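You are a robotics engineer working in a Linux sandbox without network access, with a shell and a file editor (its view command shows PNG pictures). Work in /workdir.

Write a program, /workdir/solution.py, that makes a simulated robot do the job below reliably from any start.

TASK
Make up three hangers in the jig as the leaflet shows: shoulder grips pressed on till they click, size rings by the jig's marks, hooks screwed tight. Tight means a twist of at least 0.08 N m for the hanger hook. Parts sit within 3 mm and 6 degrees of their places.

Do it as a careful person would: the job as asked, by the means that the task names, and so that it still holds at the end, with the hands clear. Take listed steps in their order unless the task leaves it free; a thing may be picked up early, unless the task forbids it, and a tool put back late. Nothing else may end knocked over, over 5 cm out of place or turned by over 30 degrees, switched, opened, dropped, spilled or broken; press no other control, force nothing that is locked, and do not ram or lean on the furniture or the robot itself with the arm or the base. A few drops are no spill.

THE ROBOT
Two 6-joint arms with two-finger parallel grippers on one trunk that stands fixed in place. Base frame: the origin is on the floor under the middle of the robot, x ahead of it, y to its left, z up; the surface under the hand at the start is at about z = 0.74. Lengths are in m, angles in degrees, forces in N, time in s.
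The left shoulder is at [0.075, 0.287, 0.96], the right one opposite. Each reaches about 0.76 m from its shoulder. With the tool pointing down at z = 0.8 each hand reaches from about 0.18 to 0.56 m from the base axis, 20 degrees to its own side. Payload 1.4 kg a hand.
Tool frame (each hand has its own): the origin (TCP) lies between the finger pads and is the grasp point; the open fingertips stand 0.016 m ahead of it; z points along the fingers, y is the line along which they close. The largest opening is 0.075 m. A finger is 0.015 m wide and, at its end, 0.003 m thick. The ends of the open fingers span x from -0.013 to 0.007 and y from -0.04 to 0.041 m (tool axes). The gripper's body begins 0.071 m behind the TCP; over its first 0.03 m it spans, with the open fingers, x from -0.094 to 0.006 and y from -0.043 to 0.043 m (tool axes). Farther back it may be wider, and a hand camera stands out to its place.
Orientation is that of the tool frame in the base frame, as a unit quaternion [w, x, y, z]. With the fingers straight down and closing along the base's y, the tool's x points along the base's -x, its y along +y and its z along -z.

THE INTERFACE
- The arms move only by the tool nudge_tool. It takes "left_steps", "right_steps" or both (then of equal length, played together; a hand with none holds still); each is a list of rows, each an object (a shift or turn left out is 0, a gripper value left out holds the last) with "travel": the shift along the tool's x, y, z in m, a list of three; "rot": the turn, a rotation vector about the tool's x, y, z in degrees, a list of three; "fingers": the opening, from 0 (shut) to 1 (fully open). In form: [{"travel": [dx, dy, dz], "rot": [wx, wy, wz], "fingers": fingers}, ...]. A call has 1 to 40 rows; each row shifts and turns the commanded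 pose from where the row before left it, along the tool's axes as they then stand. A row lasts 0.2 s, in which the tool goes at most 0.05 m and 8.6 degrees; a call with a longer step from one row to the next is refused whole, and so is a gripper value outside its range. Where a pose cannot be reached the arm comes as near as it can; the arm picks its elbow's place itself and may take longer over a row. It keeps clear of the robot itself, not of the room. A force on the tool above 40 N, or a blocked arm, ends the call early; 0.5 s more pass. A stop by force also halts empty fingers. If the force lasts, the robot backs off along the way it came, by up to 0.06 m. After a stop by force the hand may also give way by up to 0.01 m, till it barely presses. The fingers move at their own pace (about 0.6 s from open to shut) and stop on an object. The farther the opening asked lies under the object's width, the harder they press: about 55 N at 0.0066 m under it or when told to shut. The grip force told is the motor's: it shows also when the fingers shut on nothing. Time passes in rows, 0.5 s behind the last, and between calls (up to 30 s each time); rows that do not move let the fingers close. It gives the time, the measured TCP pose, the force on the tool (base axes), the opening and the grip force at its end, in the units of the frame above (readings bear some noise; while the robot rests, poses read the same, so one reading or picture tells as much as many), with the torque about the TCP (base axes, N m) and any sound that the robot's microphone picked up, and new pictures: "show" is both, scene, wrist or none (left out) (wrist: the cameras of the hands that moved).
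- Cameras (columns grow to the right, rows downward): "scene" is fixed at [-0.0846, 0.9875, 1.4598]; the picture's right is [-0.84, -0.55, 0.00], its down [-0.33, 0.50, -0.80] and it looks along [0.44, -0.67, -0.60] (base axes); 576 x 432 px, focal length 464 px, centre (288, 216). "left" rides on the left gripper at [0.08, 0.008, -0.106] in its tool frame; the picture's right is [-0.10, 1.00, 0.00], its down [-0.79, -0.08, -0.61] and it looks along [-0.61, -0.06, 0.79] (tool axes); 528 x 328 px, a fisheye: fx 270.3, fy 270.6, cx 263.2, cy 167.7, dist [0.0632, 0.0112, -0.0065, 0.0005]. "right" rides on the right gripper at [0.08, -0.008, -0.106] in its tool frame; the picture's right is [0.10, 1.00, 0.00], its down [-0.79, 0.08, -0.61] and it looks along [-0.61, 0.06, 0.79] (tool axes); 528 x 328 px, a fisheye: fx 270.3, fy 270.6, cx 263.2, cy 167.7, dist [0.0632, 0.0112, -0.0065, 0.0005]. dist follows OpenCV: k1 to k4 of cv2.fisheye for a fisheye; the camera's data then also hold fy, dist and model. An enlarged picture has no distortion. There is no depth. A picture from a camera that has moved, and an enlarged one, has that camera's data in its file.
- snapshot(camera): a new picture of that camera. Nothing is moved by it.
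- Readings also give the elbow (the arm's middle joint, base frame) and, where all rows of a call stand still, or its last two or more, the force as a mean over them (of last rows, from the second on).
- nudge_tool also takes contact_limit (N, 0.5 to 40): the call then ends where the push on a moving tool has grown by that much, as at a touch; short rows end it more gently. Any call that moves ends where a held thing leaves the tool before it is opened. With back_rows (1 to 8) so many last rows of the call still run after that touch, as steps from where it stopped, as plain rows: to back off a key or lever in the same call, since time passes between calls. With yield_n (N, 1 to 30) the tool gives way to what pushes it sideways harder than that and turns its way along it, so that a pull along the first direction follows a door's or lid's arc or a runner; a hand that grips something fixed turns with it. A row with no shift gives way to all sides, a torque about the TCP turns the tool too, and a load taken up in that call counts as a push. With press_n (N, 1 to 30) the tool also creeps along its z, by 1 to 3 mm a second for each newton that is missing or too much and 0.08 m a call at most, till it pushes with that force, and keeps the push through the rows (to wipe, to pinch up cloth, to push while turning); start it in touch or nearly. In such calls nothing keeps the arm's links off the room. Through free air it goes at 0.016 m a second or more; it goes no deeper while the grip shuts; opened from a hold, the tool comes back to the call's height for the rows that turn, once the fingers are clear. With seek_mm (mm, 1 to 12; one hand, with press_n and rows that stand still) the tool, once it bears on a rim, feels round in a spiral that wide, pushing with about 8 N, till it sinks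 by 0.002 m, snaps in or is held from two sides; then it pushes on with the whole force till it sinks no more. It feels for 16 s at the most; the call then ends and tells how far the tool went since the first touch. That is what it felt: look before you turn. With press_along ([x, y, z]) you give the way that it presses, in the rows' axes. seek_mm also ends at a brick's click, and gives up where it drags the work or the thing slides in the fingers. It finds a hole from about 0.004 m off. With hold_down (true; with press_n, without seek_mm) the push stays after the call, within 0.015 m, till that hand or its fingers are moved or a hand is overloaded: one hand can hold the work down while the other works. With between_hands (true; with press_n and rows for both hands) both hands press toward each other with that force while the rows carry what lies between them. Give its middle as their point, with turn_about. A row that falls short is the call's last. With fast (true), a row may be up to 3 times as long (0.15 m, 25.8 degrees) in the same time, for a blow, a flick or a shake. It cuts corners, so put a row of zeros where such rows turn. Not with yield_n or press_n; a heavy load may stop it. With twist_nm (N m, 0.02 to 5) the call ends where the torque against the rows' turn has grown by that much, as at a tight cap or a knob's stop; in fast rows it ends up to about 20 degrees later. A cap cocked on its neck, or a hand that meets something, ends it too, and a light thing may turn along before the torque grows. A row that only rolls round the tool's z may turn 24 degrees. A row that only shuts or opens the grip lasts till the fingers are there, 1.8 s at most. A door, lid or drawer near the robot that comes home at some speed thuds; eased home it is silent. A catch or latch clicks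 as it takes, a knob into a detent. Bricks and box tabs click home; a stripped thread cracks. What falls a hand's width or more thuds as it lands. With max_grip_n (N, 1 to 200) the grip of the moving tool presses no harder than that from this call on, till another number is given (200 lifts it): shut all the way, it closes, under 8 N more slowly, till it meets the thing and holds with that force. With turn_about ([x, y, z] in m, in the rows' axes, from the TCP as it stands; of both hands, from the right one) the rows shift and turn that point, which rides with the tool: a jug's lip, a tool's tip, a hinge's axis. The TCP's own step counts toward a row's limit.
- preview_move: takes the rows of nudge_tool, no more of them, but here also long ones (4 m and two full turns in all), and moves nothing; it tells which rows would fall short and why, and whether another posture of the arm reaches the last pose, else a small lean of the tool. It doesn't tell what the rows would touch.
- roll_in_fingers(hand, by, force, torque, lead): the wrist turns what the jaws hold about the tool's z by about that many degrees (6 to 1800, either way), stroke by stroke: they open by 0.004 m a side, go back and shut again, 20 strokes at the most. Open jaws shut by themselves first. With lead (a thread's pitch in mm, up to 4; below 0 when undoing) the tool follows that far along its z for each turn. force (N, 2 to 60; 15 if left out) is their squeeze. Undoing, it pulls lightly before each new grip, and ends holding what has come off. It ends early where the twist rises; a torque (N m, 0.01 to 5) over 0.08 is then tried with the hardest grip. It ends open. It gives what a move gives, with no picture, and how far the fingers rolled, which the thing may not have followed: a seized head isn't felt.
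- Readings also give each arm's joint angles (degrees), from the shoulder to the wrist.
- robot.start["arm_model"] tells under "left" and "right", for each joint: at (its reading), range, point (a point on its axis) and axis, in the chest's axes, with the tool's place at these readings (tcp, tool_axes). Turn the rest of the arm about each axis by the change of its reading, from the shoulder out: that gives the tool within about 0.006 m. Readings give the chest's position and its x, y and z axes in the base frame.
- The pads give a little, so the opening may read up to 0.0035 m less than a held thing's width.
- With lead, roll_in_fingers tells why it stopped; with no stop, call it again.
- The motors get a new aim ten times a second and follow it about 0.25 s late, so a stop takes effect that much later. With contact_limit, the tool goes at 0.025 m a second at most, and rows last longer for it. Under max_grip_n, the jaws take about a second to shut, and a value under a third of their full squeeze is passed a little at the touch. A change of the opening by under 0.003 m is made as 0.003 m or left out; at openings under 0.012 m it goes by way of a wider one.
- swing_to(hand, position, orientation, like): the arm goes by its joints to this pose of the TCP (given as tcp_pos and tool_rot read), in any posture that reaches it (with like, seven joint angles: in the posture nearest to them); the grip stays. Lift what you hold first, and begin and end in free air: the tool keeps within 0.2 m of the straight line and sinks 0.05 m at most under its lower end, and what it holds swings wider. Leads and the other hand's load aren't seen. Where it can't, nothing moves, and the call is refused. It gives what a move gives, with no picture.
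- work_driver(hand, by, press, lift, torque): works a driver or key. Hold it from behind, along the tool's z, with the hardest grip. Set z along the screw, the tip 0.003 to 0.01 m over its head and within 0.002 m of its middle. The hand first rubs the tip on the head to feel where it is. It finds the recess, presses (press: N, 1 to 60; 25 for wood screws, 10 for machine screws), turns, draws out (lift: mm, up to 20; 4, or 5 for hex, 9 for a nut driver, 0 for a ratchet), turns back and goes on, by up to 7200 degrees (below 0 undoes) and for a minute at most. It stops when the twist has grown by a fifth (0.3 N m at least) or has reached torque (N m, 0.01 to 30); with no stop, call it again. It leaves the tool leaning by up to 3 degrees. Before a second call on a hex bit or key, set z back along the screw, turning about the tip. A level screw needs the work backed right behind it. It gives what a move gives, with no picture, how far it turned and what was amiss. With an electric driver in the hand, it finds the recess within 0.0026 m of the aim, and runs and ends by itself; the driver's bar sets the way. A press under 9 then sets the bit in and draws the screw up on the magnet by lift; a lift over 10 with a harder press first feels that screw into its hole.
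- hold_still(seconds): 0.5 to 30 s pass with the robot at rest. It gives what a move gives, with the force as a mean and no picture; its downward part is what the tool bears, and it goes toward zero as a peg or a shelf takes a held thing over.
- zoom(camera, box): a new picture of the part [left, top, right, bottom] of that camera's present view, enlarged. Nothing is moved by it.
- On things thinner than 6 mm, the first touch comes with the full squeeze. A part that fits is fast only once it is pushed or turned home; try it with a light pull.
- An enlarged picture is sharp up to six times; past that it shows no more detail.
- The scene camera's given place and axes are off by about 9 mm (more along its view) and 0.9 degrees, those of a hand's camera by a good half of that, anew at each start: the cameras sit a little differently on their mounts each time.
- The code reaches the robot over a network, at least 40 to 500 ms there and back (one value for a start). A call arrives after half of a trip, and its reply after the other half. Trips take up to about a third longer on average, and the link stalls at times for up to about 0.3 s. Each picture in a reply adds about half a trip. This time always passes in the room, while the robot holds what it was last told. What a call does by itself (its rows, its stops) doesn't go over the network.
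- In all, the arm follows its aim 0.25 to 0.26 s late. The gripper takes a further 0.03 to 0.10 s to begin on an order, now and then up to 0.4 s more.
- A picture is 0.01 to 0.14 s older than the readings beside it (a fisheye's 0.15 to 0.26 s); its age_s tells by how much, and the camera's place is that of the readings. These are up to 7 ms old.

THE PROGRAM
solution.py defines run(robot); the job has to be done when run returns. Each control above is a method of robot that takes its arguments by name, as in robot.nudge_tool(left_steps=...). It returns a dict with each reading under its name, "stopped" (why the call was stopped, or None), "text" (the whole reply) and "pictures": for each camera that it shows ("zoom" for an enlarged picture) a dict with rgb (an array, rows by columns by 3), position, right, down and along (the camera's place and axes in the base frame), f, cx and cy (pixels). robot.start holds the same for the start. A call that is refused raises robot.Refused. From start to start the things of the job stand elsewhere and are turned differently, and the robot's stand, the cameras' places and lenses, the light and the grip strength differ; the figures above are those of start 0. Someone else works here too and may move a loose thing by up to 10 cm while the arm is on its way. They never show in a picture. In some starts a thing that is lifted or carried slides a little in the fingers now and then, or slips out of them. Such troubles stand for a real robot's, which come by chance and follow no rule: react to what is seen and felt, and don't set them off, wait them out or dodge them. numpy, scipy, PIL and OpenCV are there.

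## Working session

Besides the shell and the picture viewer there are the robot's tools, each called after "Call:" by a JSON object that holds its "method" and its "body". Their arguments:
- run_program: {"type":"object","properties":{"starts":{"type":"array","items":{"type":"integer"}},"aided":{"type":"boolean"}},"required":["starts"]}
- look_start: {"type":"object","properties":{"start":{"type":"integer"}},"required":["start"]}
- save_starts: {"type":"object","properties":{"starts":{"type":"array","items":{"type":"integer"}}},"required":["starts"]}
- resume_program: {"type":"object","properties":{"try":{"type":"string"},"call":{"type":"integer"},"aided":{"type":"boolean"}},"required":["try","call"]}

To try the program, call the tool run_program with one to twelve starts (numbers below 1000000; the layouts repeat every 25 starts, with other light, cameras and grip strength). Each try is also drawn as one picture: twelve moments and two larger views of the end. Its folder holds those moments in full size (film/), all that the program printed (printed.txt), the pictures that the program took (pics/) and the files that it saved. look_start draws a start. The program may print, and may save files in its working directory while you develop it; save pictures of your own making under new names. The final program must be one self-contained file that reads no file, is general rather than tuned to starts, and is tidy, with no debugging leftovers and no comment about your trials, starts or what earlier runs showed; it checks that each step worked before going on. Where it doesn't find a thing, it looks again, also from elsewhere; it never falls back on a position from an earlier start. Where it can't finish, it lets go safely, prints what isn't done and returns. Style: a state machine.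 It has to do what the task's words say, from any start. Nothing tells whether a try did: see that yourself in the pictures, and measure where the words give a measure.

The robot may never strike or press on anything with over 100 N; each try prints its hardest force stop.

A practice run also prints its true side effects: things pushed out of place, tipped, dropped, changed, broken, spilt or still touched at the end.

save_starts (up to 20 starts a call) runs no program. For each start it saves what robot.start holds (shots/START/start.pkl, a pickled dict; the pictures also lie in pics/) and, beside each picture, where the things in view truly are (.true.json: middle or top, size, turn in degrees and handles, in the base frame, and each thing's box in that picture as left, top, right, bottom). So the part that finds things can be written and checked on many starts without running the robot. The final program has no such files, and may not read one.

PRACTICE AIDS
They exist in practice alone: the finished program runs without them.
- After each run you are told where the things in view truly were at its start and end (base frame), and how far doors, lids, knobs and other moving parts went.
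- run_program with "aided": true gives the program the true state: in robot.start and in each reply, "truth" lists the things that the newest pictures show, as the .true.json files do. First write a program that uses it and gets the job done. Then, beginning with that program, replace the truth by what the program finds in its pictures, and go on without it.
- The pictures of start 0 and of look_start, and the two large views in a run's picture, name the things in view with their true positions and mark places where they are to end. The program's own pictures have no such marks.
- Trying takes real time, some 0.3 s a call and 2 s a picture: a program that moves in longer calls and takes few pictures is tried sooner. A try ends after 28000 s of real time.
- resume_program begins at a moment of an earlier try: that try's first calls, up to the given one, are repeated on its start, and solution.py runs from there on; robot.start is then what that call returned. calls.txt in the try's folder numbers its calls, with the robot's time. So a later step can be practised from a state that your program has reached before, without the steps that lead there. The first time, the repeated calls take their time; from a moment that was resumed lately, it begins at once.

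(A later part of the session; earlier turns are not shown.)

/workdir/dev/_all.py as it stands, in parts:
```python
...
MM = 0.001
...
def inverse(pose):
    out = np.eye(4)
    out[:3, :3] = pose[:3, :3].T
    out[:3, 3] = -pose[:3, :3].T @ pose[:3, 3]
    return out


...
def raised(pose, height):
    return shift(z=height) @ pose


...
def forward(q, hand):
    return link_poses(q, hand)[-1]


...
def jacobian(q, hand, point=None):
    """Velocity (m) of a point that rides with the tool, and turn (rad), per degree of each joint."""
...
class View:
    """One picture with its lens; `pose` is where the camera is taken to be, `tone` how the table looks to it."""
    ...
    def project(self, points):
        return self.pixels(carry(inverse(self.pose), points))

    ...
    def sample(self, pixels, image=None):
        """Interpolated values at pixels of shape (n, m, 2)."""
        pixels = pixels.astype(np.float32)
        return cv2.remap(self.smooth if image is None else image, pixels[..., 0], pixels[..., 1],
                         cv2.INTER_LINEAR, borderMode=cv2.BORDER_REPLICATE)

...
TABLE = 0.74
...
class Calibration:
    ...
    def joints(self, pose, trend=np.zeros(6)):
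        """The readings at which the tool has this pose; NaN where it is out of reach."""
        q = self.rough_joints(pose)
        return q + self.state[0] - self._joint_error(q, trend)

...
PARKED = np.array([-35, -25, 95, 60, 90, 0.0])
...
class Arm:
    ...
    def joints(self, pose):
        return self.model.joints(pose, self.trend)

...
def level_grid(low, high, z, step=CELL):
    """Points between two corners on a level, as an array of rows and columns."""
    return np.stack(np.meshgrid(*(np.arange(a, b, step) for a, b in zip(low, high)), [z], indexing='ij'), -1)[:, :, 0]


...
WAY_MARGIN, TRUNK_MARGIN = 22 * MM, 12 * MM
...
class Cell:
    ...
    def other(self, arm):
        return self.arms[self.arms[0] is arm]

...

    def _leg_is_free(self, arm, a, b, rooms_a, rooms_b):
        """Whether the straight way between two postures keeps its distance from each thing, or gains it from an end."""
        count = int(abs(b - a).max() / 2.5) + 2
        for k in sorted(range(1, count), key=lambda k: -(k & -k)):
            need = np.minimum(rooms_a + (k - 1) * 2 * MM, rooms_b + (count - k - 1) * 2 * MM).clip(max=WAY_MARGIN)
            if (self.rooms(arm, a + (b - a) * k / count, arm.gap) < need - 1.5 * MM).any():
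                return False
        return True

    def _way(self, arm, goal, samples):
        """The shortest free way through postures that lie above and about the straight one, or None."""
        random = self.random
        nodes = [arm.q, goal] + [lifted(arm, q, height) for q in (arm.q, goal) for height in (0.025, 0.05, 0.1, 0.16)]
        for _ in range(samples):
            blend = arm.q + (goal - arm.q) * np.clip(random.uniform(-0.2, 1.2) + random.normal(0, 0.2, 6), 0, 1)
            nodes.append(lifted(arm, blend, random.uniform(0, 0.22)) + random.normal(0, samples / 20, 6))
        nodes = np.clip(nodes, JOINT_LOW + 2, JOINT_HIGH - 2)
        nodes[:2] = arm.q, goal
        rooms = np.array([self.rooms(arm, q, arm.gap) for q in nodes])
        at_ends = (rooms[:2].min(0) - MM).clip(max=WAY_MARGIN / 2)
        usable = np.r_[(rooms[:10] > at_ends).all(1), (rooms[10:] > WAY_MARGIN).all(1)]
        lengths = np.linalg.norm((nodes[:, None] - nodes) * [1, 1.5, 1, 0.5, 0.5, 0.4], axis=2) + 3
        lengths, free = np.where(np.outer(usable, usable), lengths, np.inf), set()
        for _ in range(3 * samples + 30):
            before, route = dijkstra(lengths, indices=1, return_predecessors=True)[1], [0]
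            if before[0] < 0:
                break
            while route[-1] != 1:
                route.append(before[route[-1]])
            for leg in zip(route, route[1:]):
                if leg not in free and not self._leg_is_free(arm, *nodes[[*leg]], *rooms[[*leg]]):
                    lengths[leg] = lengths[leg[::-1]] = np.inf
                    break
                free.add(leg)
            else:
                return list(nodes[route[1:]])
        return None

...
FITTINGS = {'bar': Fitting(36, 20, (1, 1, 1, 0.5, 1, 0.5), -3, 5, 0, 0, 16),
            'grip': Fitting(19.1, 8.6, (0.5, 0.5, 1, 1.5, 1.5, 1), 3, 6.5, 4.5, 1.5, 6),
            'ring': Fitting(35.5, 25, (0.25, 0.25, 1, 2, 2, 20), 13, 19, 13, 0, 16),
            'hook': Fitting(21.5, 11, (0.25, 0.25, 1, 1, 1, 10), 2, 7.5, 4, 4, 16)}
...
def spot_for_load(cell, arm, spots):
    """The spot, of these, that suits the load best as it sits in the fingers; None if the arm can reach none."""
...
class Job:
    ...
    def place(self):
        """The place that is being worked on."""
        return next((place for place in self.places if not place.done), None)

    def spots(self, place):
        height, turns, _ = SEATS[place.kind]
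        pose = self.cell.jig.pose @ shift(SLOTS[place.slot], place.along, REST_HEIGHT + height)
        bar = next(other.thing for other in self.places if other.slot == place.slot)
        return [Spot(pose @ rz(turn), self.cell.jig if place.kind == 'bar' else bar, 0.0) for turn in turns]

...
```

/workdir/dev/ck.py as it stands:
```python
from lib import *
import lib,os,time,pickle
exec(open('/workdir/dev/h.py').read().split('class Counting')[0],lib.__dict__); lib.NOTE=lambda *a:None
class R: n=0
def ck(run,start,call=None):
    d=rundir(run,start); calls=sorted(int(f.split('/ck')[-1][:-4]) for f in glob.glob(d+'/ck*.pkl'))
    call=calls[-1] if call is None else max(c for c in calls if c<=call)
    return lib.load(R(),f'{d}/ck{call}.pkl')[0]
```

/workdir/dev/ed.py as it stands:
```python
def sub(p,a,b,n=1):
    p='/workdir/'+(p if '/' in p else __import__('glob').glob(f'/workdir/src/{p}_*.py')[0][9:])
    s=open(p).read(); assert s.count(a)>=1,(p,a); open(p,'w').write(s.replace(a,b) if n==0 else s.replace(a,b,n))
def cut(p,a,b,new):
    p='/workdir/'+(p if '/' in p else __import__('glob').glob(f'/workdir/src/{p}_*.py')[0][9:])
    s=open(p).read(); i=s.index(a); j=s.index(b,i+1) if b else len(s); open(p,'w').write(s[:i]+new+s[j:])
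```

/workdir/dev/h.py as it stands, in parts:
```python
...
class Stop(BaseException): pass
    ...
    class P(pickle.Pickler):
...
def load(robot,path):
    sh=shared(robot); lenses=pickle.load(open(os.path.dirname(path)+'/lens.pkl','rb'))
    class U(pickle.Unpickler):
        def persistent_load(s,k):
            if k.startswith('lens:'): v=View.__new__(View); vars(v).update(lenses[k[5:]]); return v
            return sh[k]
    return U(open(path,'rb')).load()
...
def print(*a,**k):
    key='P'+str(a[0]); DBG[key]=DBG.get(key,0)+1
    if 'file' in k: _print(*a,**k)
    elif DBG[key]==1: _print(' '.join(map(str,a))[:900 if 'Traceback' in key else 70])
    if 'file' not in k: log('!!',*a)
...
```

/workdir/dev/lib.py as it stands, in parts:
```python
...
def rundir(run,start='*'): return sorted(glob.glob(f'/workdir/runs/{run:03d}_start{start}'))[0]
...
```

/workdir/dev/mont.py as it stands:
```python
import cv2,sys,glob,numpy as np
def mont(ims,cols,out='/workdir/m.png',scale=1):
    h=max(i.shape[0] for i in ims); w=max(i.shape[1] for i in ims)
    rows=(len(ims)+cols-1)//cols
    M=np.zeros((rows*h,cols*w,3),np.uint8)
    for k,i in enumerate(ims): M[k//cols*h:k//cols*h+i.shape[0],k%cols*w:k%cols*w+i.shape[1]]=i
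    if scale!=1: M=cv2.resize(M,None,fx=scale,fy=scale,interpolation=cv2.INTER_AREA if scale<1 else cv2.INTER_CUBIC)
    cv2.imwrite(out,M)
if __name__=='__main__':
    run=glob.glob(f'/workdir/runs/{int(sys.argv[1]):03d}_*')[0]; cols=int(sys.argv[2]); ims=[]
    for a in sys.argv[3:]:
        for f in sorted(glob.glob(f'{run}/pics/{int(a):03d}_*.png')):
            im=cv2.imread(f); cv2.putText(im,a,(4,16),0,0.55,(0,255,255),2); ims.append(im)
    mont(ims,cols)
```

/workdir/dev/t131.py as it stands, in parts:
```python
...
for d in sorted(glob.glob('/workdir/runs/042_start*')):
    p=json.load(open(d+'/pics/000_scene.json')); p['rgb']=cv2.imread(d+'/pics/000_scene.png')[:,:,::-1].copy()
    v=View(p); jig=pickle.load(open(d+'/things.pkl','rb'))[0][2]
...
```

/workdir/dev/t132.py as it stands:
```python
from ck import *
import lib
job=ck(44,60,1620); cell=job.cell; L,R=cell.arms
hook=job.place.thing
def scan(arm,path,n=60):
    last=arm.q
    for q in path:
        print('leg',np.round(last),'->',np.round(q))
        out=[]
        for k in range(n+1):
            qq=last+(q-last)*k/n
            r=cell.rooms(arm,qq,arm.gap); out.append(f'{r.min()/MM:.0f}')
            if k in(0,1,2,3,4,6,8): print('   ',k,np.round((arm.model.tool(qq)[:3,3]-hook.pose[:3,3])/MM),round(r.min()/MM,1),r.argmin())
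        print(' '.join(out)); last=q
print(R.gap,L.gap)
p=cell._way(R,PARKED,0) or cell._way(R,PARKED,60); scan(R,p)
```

```bash
cd /workdir && grep -B9 -A3 "grip slipped" runs/044_start69/log.txt | cut -c1-170; grep -B7 -A1 "grip slipped" runs/028_start27/log.txt | cut -c1-170;  grep -B7 -A1 "hook slipped" runs/029_start35/log.txt | cut -c1-170; grep -B8 "bar slipped" runs/030_start34/log.txt runs/036_start{14,34}/log.txt | grep "gap\|PICK\|STOPPED\|bar\*" | cut -c18-170
```

```text
  o203 c384 l grip 0.96/176/0.98/1 | -1.9 -1.9 0.1 -0.3 0.1 -0.2
  o204 c387 l grip 0.97/176/0.98/1 | -0.9 -0.4 -0.4 -0.3 0.2 0.0
  o205 c390 l grip 0.95/177/0.98/1 | 1.0 0.1 -0.1 -0.3 0.0 0.4
  gap 30.7 off 0.2 -0.2 0.3 0.2 -0.0 -0.1 q 26 23 130 20 69 -74
  o206 c398 l grip* 0.87/171/0.98/1 | -0.0 0.3 -0.0 2.0 -0.1 -0.5
DELIVER call 398 cpu 129 [the left grip of the far hanger] 
  HEARD thud call 399
  TEXT 399 heard: thud stopped in row 12 (left hand): the held thing left the tool; the commanded pose is now the measured one | q 26 17 129 28 68 -74
  STOPPED stopped in row 12 (left hand): the held thing left the tool; the commanded pose is now the measured one call 399 F -0.7 -0.5 -1.5
!! DELIVER: the grip slipped out of the fingers
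RECOVER call 399 cpu 129 [the left grip of the far hanger] 
CHOOSE call 405 cpu 129 [the left grip of the far hanger] 
SURVEY call 405 cpu 129 [the left grip of the far hanger] 
  STOPPED stopped in row 31 (left hand): the held thing left the tool; the commanded pose is now the measured one call 794 | clock: 1186.2
left_tcp_pos: [0.3112, 0.2041, 0.8045]
left_tool_rot: [-0.13, 0.7, 0.696, 0.089]
left_force: [0.5, 0.4, 0.7]
left_ft_torque: [0.03, 0.03, -0.01]
left_finger_gap: 0.0
left_grasp_force: 46
!! DELIVER: the grip slipped out of the fingers
GIVE_UP call 794 cpu 226 [the left grip of the far hanger] 
  o547 c1242 r bar 0.24/168/0.42/1 BAD | -0.6 0.3 0.1 -0.0 0.4 -0.3
!! DELIVER: the bar is not to be seen
RECOVER call 1242 cpu 353 [the hook of the far hanger] 
CHOOSE call 1249 cpu 353 [the hook of the far hanger] 
DELIVER call 1249 cpu 353 [the hook of the far hanger] 
  o548 c1254 l jig 0.81/700/0.76/1 | -0.5 -0.5 0.3 -0.0 0.0 -0.0
  o549 c1255 l hook* 0.89/238/0.92/0 | 0.1 -0.2 -0.0 -0.3 -0.3 0.7
!! DELIVER: the hook slipped out of the fingers
RECOVER call 1257 cpu 354 [the hook of the far hanger] 
log.txt-  STOPPED stopped in row 5 (left hand): the held thing left the tool; the commanded pose is now the measured one call 151 | clock: 200.9
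log.txt-left_finger_gap: 0.0
log.txt-  STOPPED stopped in row 20 (left hand): the held thing left the tool; the commanded pose is now the measured one call 361 | clock: 516.5
log.txt-left_finger_gap: 0.0
log.txt-PICK call 213 cpu 92 [the bar of the middle hanger] bar at 0.364 0.514 left w5 final tilt 32>58
log.txt-  gap 3.4 off -0.1 -0.3 -1.0 0.1 -0.3 -0.0 q -65 55 88 49 59 66
log.txt-  STOPPED stopped in row 6 (left hand): the held thing left the tool; the commanded pose is now the measured one call 230 F -0.7 0.9 -1.4
log.txt:!! PICK: the bar slipped out of the fingers
log.txt-PICK call 192 cpu 59 [the bar of the middle hanger] bar at 0.587 0.534 left w26 relay tilt 36>36
log.txt-  gap 25.8 off -0.7 0.4 -0.7 0.3 -0.4 -0.2 q -31 53 83 3 85 -9
log.txt-  STOPPED stopped in row 1 (left hand): the held thing left the tool; the commanded pose is now the measured one call 215 F -0.4 0.1 -1.1
log.txt:!! PICK: the bar slipped out of the fingers
```

```bash
cd /workdir && python3 - <<'E'
import cv2,glob,sys
sys.path.insert(0,'dev')
from mont import mont
ims=[]
for s in (61,62,63,65,70):
    f=sorted(glob.glob(f'runs/044_start{s}/film/*'))
    if s==61: print(f)
    im=cv2.imread([x for x in f if 'end' in x][0] if any('end' in x for x in f) else f[-1]); print(im.shape); ims.append(im)
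mont(ims,3,scale=600/ims[0].shape[1])
E
```

```text
['runs/044_start61/film/00_0s.png', 'runs/044_start61/film/01_104s.png', 'runs/044_start61/film/02_274s.png', 'runs/044_start61/film/03_537s.png', 'runs/044_start61/film/04_928s.png', 'runs/044_start61/film/05_1415s.png', 'runs/044_start61/film/06_2139s.png', 'runs/044_start61/film/07_2778s.png', 'runs/044_start61/film/08_3422s.png', 'runs/044_start61/film/09_3993s.png', 'runs/044_start61/film/10_4911s.png', 'runs/044_start61/film/11_5913s.png']
(400, 640, 3)
(400, 640, 3)
(400, 640, 3)
(400, 640, 3)
(400, 640, 3)
```

View /workdir/m.png

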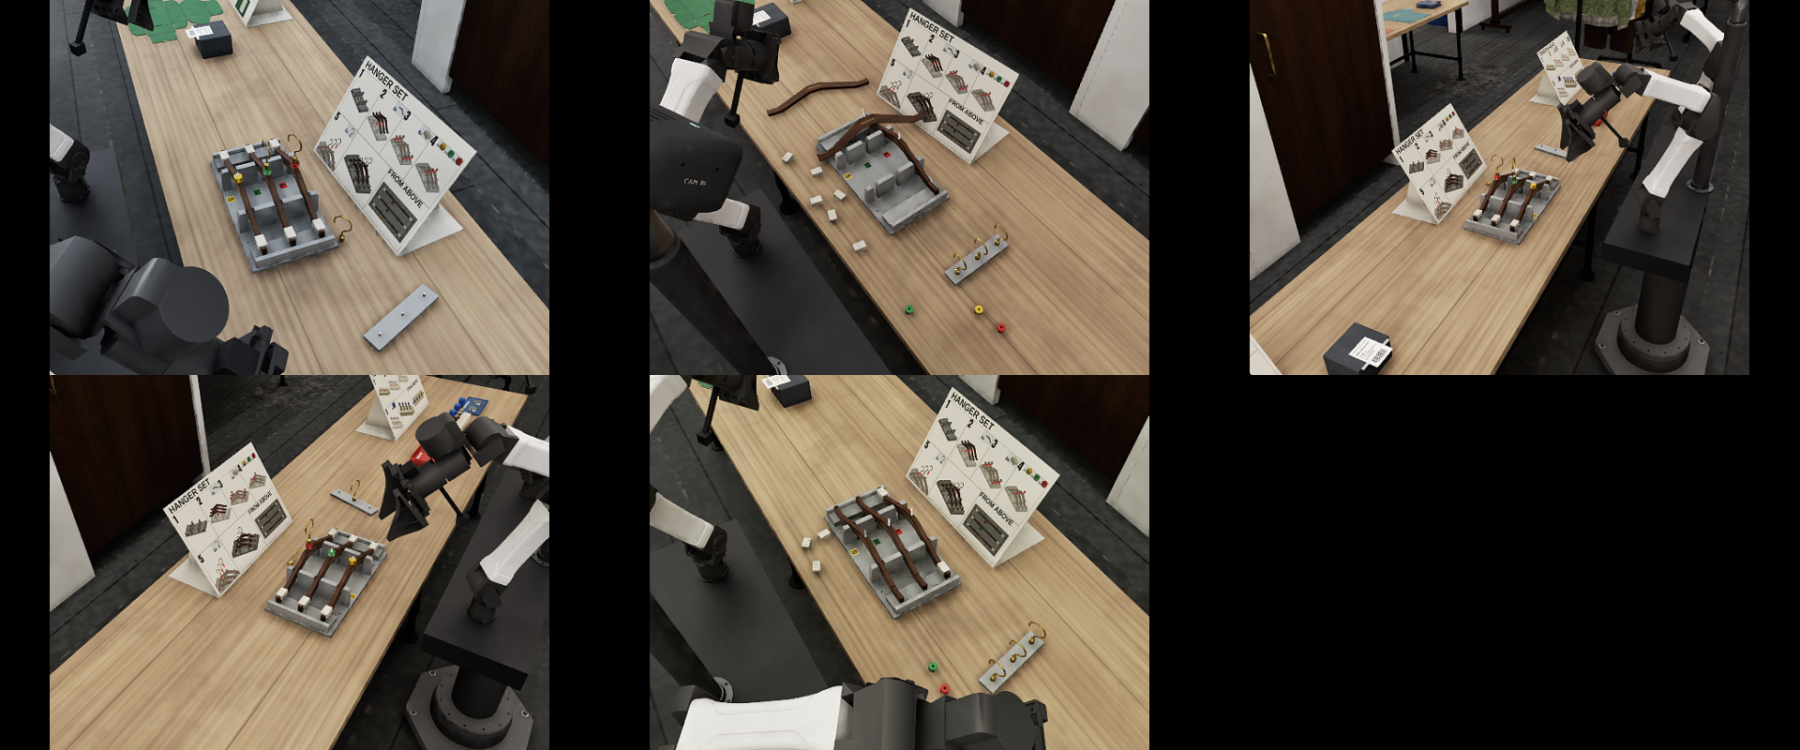

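```bash
cd /workdir/dev && cat > e61.py <<'E'
from ed import *
cut('g','    def _leg_is_free(','    def _way(','''    def _leg_is_free(self, arm, a, b, rooms_a, rooms_b):
        """Whether the straight way between two postures keeps its distance from each thing, or gains it from an end.

        The less room there is, the closer together the postures are that are tried.
        """
        speeds = np.array([jacobian(q, arm.hand) @ (b - a) for q in np.linspace(a, b, 3)]).reshape(-1, 2, 3)
        length = (np.linalg.norm(speeds, axis=2) @ [1, 0.12]).max()
        stretches = [(0.0, rooms_a.min(), length, rooms_b.min())]
        for start, room_start, end, room_end in stretches:
            if end - start > max(6 * MM, 0.6 * (room_start + room_end)):
                at = (start + end) / 2
                need = np.minimum(rooms_a + 0.08 * at, rooms_b + 0.08 * (length - at)).clip(max=WAY_MARGIN + MM)
                rooms = self.rooms(arm, a + (b - a) * at / length, arm.gap)
                if (rooms < need - 2.5 * MM).any():
                    return False
                stretches += [(start, room_start, at, rooms.min()), (at, rooms.min(), end, room_end)]
        return True

''')
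sub('g','''        """The shortest free way through postures that lie above and about the straight one, or None."""''','''        """The shortest free way through postures that lie above and about the straight one, or None.

        Where there is little room, going sideways counts for more than going up or down.
        """''')
sub('g','''        lengths, free = np.where(''','''        places = np.array([forward(q, arm.hand)[:2, 3] for q in nodes])
        sideways = np.linalg.norm(places[:, None] - places, axis=2).clip(max=0.04) / 0.04
        tight = (1 - rooms.min(1) / WAY_MARGIN).clip(0, 1)
        lengths += 60 * sideways * (tight[:, None] + tight)
        lengths, free = np.where(''')
E
python3 e61.py; python3 t132.py | cut -c1-200; cat > t133.py <<'E'
from ck import *
import lib,sys
from multiprocessing import Pool
def one(f):
    job,name,n=lib.load(R(),f); cell=job.cell; out=[]
    for arm in cell.arms:
        goal=None
        if arm.load and name=='DELIVER':
            tr=job.transfer; spot=spot_for_load(cell,arm,job.spots(job.place) if tr.final else [tr.spot])
            if spot: goal=arm.joints(raised(spot.pose@inverse(arm.hold),((FITTINGS[arm.load.kind].hover if spot.anchor else 10.5)+17.5)*MM))
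            cell.other(arm).q=PARKED
        elif not arm.parked and not arm.load: goal=PARKED
        if goal is None or not np.isfinite(goal).all(): continue
        t=time.process_time()
        for samples in (0,60,250,600):
            p=cell._way(arm,goal,samples)
            if p: break
        t=time.process_time()-t
        r0=cell.rooms(arm,arm.q,arm.gap).min(); worst=9
        if p:
            last=arm.q
            for q in p:
                for s in np.linspace(0,1,int(abs(q-last).max()/0.8)+2): worst=min(worst,cell.rooms(arm,last+(q-last)*s,arm.gap).min())
                last=q
        out.append((f[14:],name,job.place and job.place.kind,arm.hand,samples if p else -1,len(p or []),round(t,1),round(r0/MM,1),round(worst/MM,1)))
    return out
fs=sorted(glob.glob('/workdir/runs/042_start*/ck*.pkl')); fs=fs[int(sys.argv[1])::int(sys.argv[2])]
print(len(fs))
with Pool(os.cpu_count()) as P: res=sum(P.map(one,fs,1),[])
import collections
print(collections.Counter(r[4] for r in res),collections.Counter(r[5] for r in res),'cpu',np.mean([r[6] for r in res]),max(r[6] for r in res))
for r in res:
    if r[4] in(-1,600) or r[8]<min(r[7],8)-1.5 or r[7]<3: print(r)
E
nproc; time python3 t133.py 0 3
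```

```text
0.0605 0.0241
leg [ 57.  46.  64.  21. 111.  43.] -> [ 57.  46.  53.  32. 111.  43.]
    0 [ -8. -14.  71.] 1.1 17
    1 [ -8. -14.  72.] 1.2 17
    2 [ -8. -14.  72.] 1.5 17
    3 [ -8. -14.  73.] 1.9 17
    4 [ -8. -14.  74.] 2.1 17
    6 [ -8. -14.  75.] 2.8 17
    8 [ -8. -14.  77.] 3.4 17
1 1 2 2 2 2 3 3 3 4 4 4 5 5 5 5 6 6 6 7 7 7 7 8 8 8 8 9 9 9 10 10 10 10 11 11 11 11 11 11 12 12 12 12 12 13 13 13 14 14 14 14 15 15 15 16 16 16 17 17 17
leg [ 57.  46.  53.  32. 111.  43.] -> [-35. -25.  95.  60.  90.   0.]
    0 [ -9. -15. 115.] 17.4 17
    1 [  2. -28. 122.] 24.3 17
    2 [ 12. -41. 128.] 30.0 0
    3 [ 21. -55. 133.] 30.0 0
    4 [ 30. -68. 139.] 30.0 0
    6 [ 47. -96. 151.] 30.0 0
    8 [  61. -125.  162.] 30.0 0
17 24 30 30 30 30 30 30 30 30 30 30 30 30 30 30 30 30 30 30 30 30 30 30 30 30 30 30 30 30 30 30 30 30 30 30 30 30 30 30 30 30 30 30 30 30 30 30 30 30 30 30 30 30 30 30 30 30 30 30 30
2
205
Counter({0: 261, -1: 1}) Counter({1: 154, 2: 68, 3: 36, 4: 3, 0: 1}) cpu 0.2 11.7
('042_start56/ck283.pkl', 'DELIVER', 'bar', 'left', -1, 0, 11.7, np.float64(-24.9), 9000.0)
real	1m9.199s
user	2m14.838s
sys	0m1.076s
```

```bash
cd /workdir/dev && grep -n -B8 -A6 "DELIVER call 283" ../runs/042_start56/log.txt | cut -c1-130; cat > t134.py <<'E'
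from ck import *
job=ck(42,56,283); cell=job.cell
for arm in cell.arms:
    r=cell.rooms(arm,arm.q,arm.gap); print(arm.hand,np.round(arm.q),np.round(r/MM))
print([ (t.kind,np.round(t.middle-cell.jig.pose[:3,3],3)) for t in cell.things])
E
python3 t134.py; cat t92.py
```

```text
198-FASTEN call 263 cpu 55 [the bar of the middle hanger] 
199-CHOOSE call 263 cpu 55 [the bar of the near hanger] 
200-PICK call 263 cpu 56 [the bar of the near hanger] bar at 0.540 -0.037 left w26 relay tilt 36>36
201-  o169 c269 l bar 0.96/413/0.93/0 | 1.5 -1.1 -0.0 0.0 -0.0 0.2
202-  o170 c272 l bar 0.92/406/0.94/0 | 0.4 -0.2 0.1 -0.0 0.1 -0.0
203-  o171 c275 l bar 0.92/332/0.96/0 | 0.2 -0.0 -0.2 -0.1 0.1 -0.0
204-  gap 26.0 off 0.9 -1.2 0.3 0.3 -0.4 0.0 q 43 68 53 24 104 21
205-  o172 c283 l bar* 0.86/305/0.99/2 | -0.2 0.8 0.2 -0.0 -0.2 0.1
206:DELIVER call 283 cpu 57 [the bar of the near hanger] 
207-  o173 c287 l jig 0.89/700/0.97/4 | -1.5 -0.6 1.2 -0.2 0.1 -0.0
208-  o174 c290 l bar* 0.89/302/0.78/0 | -0.2 0.1 0.6 0.4 0.2 -0.1
209-  o175 c293 l jig 0.87/700/0.95/5 | 0.8 0.6 -0.6 0.1 -0.1 0.0
210-  o176 c294 l bar* 0.86/304/0.79/0 | 0.0 -0.0 -0.4 -0.3 -0.3 -0.0
211-  lined 1 -0.44 -0.11 -0.00 -0.15 -0.10 0.05
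212-  o177 c303 l bar 0.97/372/0.92/0 | -0.3 -0.6 -0.4 0.1 -0.1 -0.1
left [ 43.  66.  53.  29. 103.  21.] [ 30.  19.  15.  30.  30.  30.  30.  30.  30.  30.  30.  30.  30.  30.  30.  30.  30.  30.  30. -25.  30.  30.  30.  30.]
right [-35. -25.  95.  60.  90.  -0.] [ 30. 400.  30.  30.  30.  30.  30.  30.  30.  30.  30.  30.  30.  30.  30.  30.  30.  30.  30.  30.  30.  30.  30.  30.  30.  30.]
[('holder', array([ 0.06, -0.43,  0.01])), ('bar', array([ 0.07, -0.31,  0.02])), ('bar', array([0.  , 0.  , 0.08])), ('ring', array([-0.14, -0.32,  0.01])), ('ring', array([-0.14, -0.41,  0.01])), ('ring', array([-0.07, -0.53,  0.01])), ('grip', array([-0.19, -0.05,  0.01])), ('grip', array([-0.15, -0.23,  0.01])), ('grip', array([-0.19,  0.03,  0.01])), ('grip', array([-0.14, -0.1 ,  0.01])), ('grip', array([-0.14,  0.03,  0.01])), ('grip', array([-0.14,  0.14,  0.01])), ('bar', array([0.07, 0.  , 0.08])), ('hook', array([-0.01, -0.42,  0.05])), ('hook', array([ 0.06, -0.43,  0.05])), ('hook', array([ 0.13, -0.43,  0.05]))]
from ck import *
import lib,sys
from multiprocessing import Pool
def one(a):
    run,s=a
    job=ck(run,s,125); cell=job.cell; out=[]
    for arm in cell.arms: arm.load=None; arm.q=lib.PARKED.copy()
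    bars=cell.of_kind('bar'); txt=f'{s} jig {np.round(cell.jig.pose[:2,3],3)}'
    for p in job.places:
        if p.kind=='bar': p.thing=bars.pop(); p.thing.pose=job.spots(p)[0].pose if p.slot==2 else cell.jig.pose@lib.shift(lib.SLOTS[p.slot],0,lib.REST_HEIGHT); continue
        loose=[t for t in cell.of_kind(p.kind) if all(o.thing is not t for o in job.places) and (p.kind!='ring' or t.colour==job.marks[p.slot])]
        txt+=f' |{p.kind[0]} '
        try:
            for k in range(4):
                t=lib.next_transfer(cell,loose,job.spots(p),[]); t.thing.pose=t.spot.pose
                c=lib.tool_costs(t.arm,lib.release_pose(p.kind,t.spot)@t.grasp.pose)
                txt+=f'{t.arm.hand[0]}{t.grasp.width*1000:.0f}/{lib.tilt_of(t.spot.pose@t.grasp.pose)}/{c:.1f}'+('' if t.final else ('P>' if t.spot.anchor else 'T>'))+('L' if t.final and t.spot.cost else '')
                if t.final: break
            p.thing=t.thing
            if p.kind=='hook':
                arm,ahead,end=lib.plan_screwing(cell,p.thing,lib.carry(p.thing.pose,[0,0,.085])); txt+=f' s{arm.hand[0]}{lib.angle_between(ahead,[0,0,-1]):.0f}'
            if p.kind=='grip':
                arm,way=lib.plan_pressing(cell,p.thing,lib.carry(p.thing.pose,[0,0,.017]))
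        except lib.Trouble as e: txt+=str(e)
    return txt
with Pool(2) as P:
    for t in P.imap(one,[(25,0),(25,7)]+[(29,s) for s in (26,27,28,29,30,31,34,35,36)]+[(28,33)]): print(t)
```

```bash
cd /workdir/dev && cat > t135.py <<'E'
from lib import *
true={38:(.545,.22),39:(.445,.22),40:(.495,.27),41:(.445,.27),42:(.445,.22),43:(.445,.22),44:(.495,.27),51:(.595,.07),52:(.495,.32),54:(.445,.22),56:(.495,.22),59:(.595,.17),60:(.495,.22),61:(.495,.22),62:(.495,.37),70:(.495,.22),71:(.495,.32),63:(.545,.22)}
ims=[]
for s,(x,y) in true.items():
    d=rundir(42 if s<60 else 44,s)
    p=json.load(open(d+'/pics/000_scene.json')); p['rgb']=cv2.imread(d+'/pics/000_scene.png')[:,:,::-1].copy(); v=View(p)
    g=level_grid((x-.13,y-.4),(x+.33,y+.4),TABLE+.004,2*MM)[::-1,::-1]
    im=np.ascontiguousarray(v.sample(v.project(g),v.rgb)[:,:,::-1])
    for yy in (-.3,-.25,-.198,.198,.25,.3): c=int((.4-yy)/.002); im[::3,c]=(0,0,255)
    for xx in (-.104,.104,.2): im[int((.33-xx)/.002),::3]=(0,0,255)
    cv2.putText(im,str(s),(4,16),0,.55,(0,255,255),2); ims.append(im)
mont(ims,4,scale=1)
E
python3 t135.py
```

```text
(no output)
```

View /workdir/m.png

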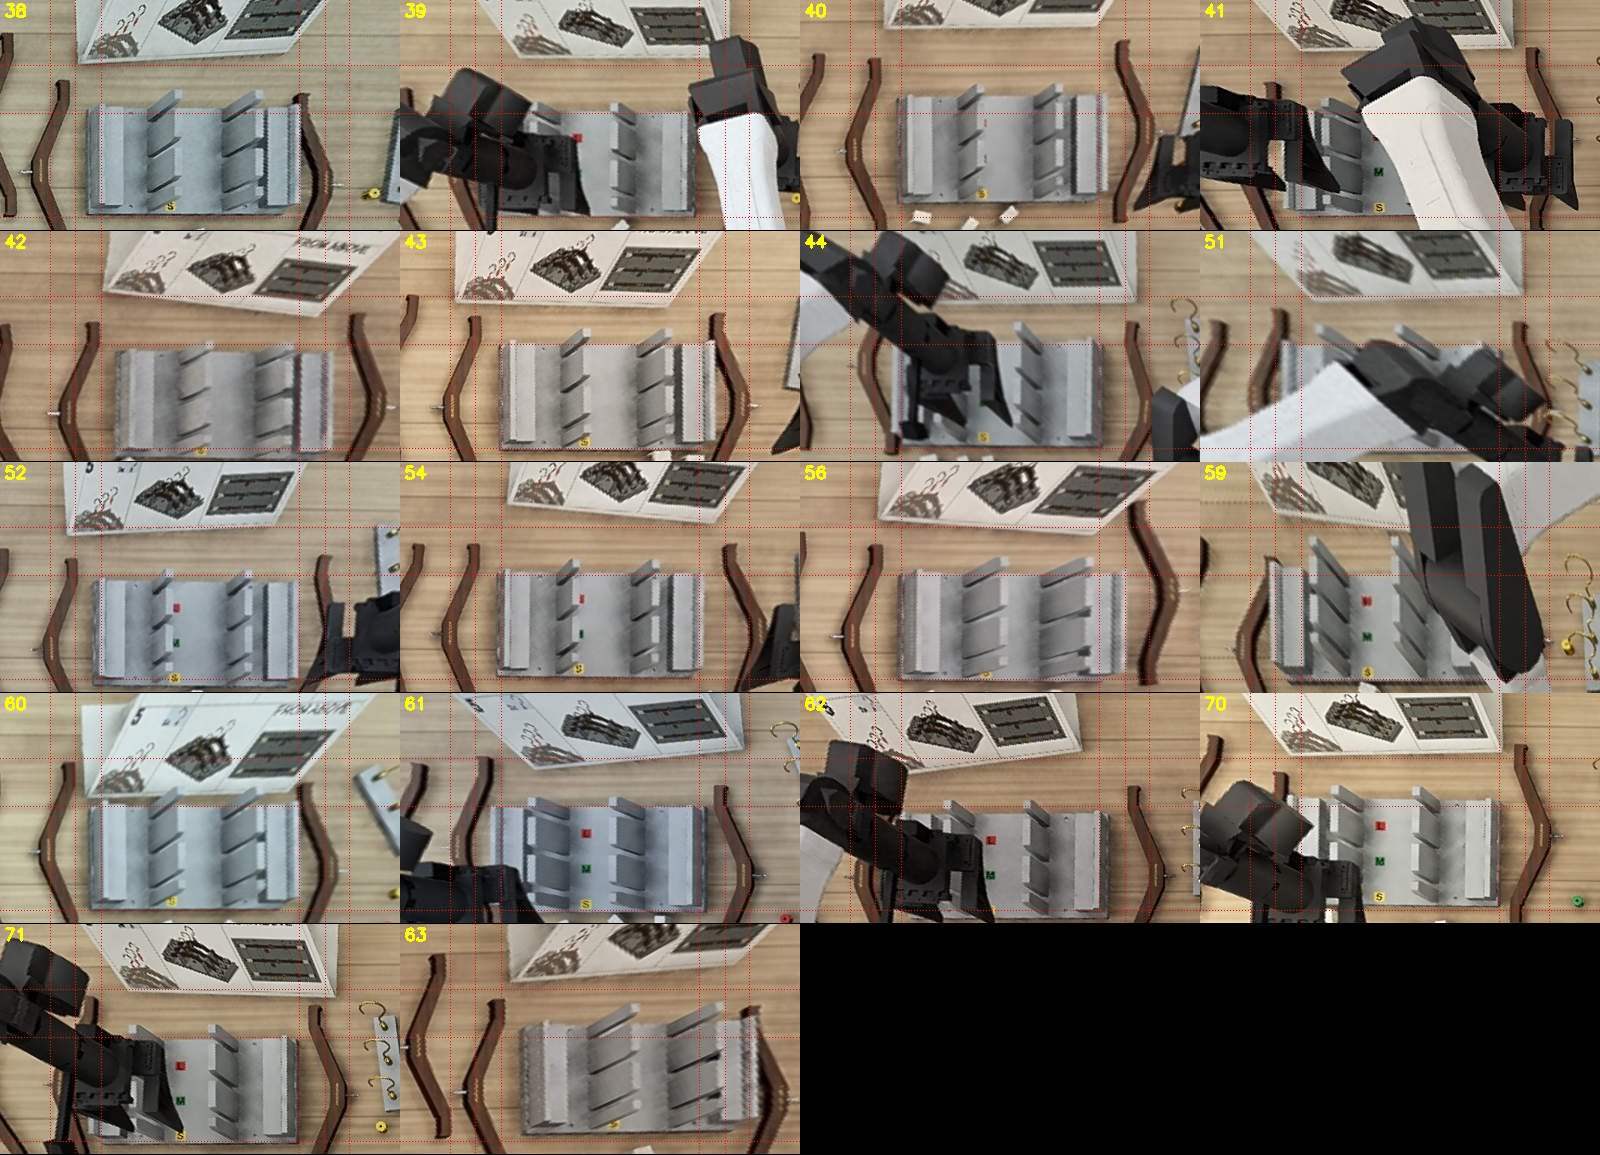

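```bash
cd /workdir/dev && cat > t136.py <<'E'
from lib import *
ims=[]
for s in (60,61,62,63,64,65,68,69,70):
    d=rundir(44,s); fs=[f for f in sorted(glob.glob(d+'/pics/*')) if f.endswith(('left.png','right.png')) and not f.split('/')[-1].startswith('000')][:2]
    print([f[-14:] for f in fs])
    ims+=[cv2.imread(f) for f in fs]
mont(ims[:12],4,scale=.8)
E
python3 t136.py; head -30 ../runs/044_start60/calls.txt | tr '\n' ';'
```

```text
['s/011_left.png', '/020_right.png']
['s/011_left.png', '/021_right.png']
['s/011_left.png', '/020_right.png']
['s/011_left.png', '/020_right.png']
['s/011_left.png', '/020_right.png']
['s/011_left.png', '/020_right.png']
['s/011_left.png', '/020_right.png']
['s/011_left.png', '/020_right.png']
['s/012_left.png', '/021_right.png']
1 1.0 s swing_to;2 4.7 s nudge_tool;3 5.8 s nudge_tool;4 6.9 s swing_to;5 10.3 s nudge_tool;6 11.4 s nudge_tool;7 14.2 s nudge_tool;8 15.2 s swing_to;9 15.6 s snapshot;10 16.3 s zoom;11 20.2 s zoom;12 23.8 s nudge_tool;13 24.9 s swing_to;14 29.8 s nudge_tool;15 30.9 s swing_to;16 31.3 s snapshot;17 32.0 s zoom;18 35.1 s zoom;19 38.7 s nudge_tool;20 39.8 s swing_to;21 40.2 s zoom;22 41.3 s snapshot;23 42.2 s zoom;24 43.6 s zoom;25 44.9 s zoom;26 47.6 s zoom;27 48.5 s zoom;28 50.4 s zoom;29 52.0 s zoom;30 52.9 s zoom;
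```

View /workdir/m.png

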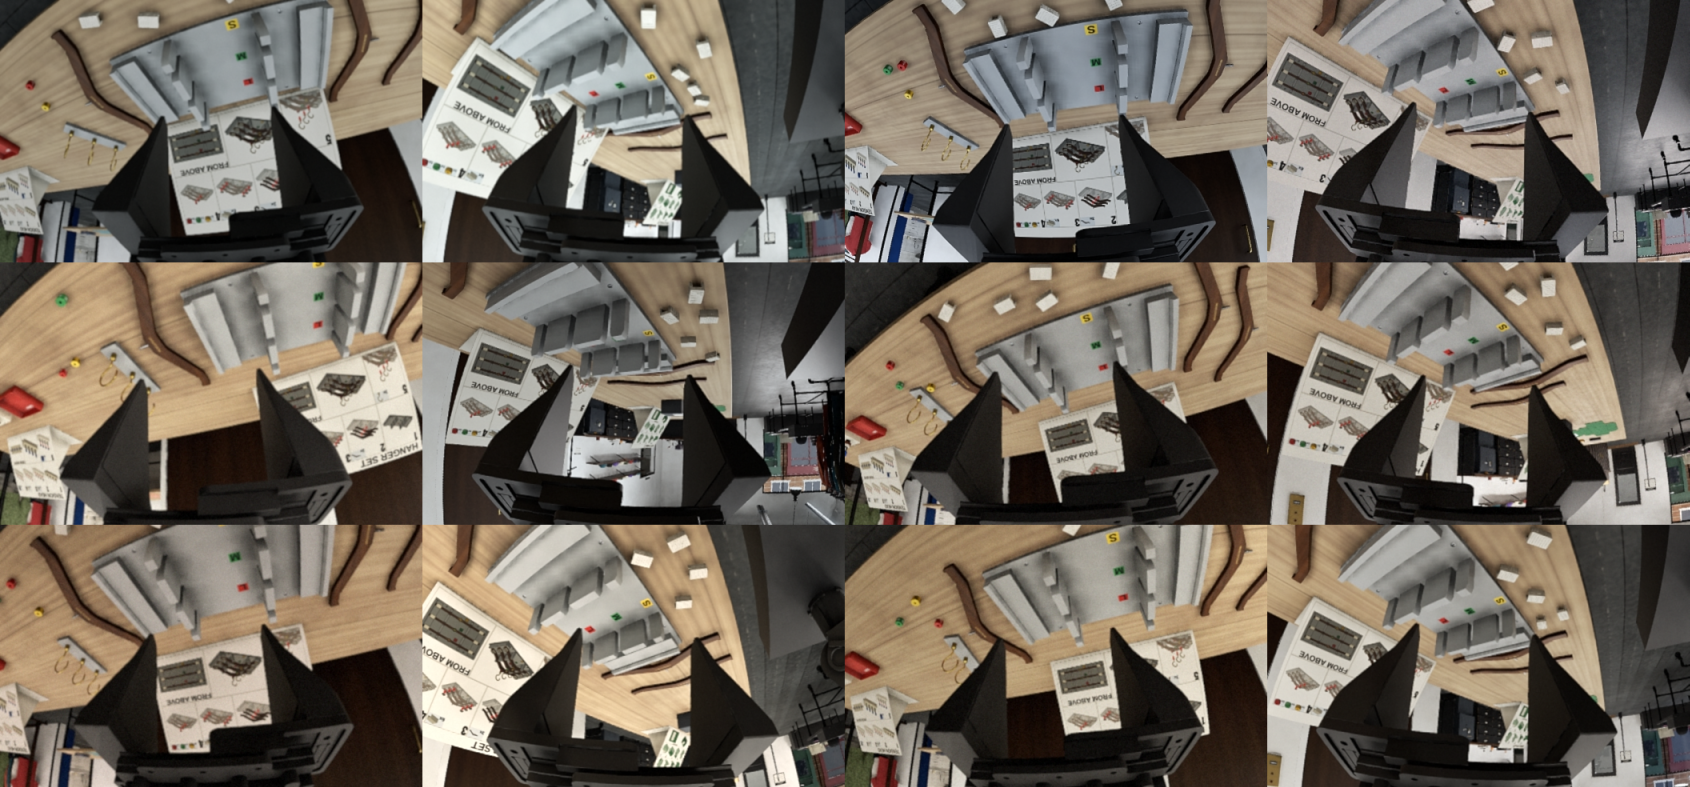

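```bash
cd /workdir && wc -l src/*.py && ls runs | tail -30
```

```text
   188 src/a_geometry.py
   341 src/b_vision.py
   129 src/c_parts.py
    82 src/d_calibration.py
   255 src/e_arm.py
   125 src/f_finding.py
   359 src/g_cell.py
   249 src/h_planning.py
   319 src/i_handling.py
   263 src/j_job.py
     4 src/z_run.py
  2314 total
037_start34
038_start34
039_start34
040_start34
041_start34
042_start38
042_start39
042_start40
042_start41
042_start42
042_start43
042_start44
042_start51
042_start52
042_start54
042_start56
042_start59
043_start40
044_start60
044_start61
044_start62
044_start63
044_start64
044_start65
044_start66
044_start67
044_start68
044_start69
044_start70
044_start71
```

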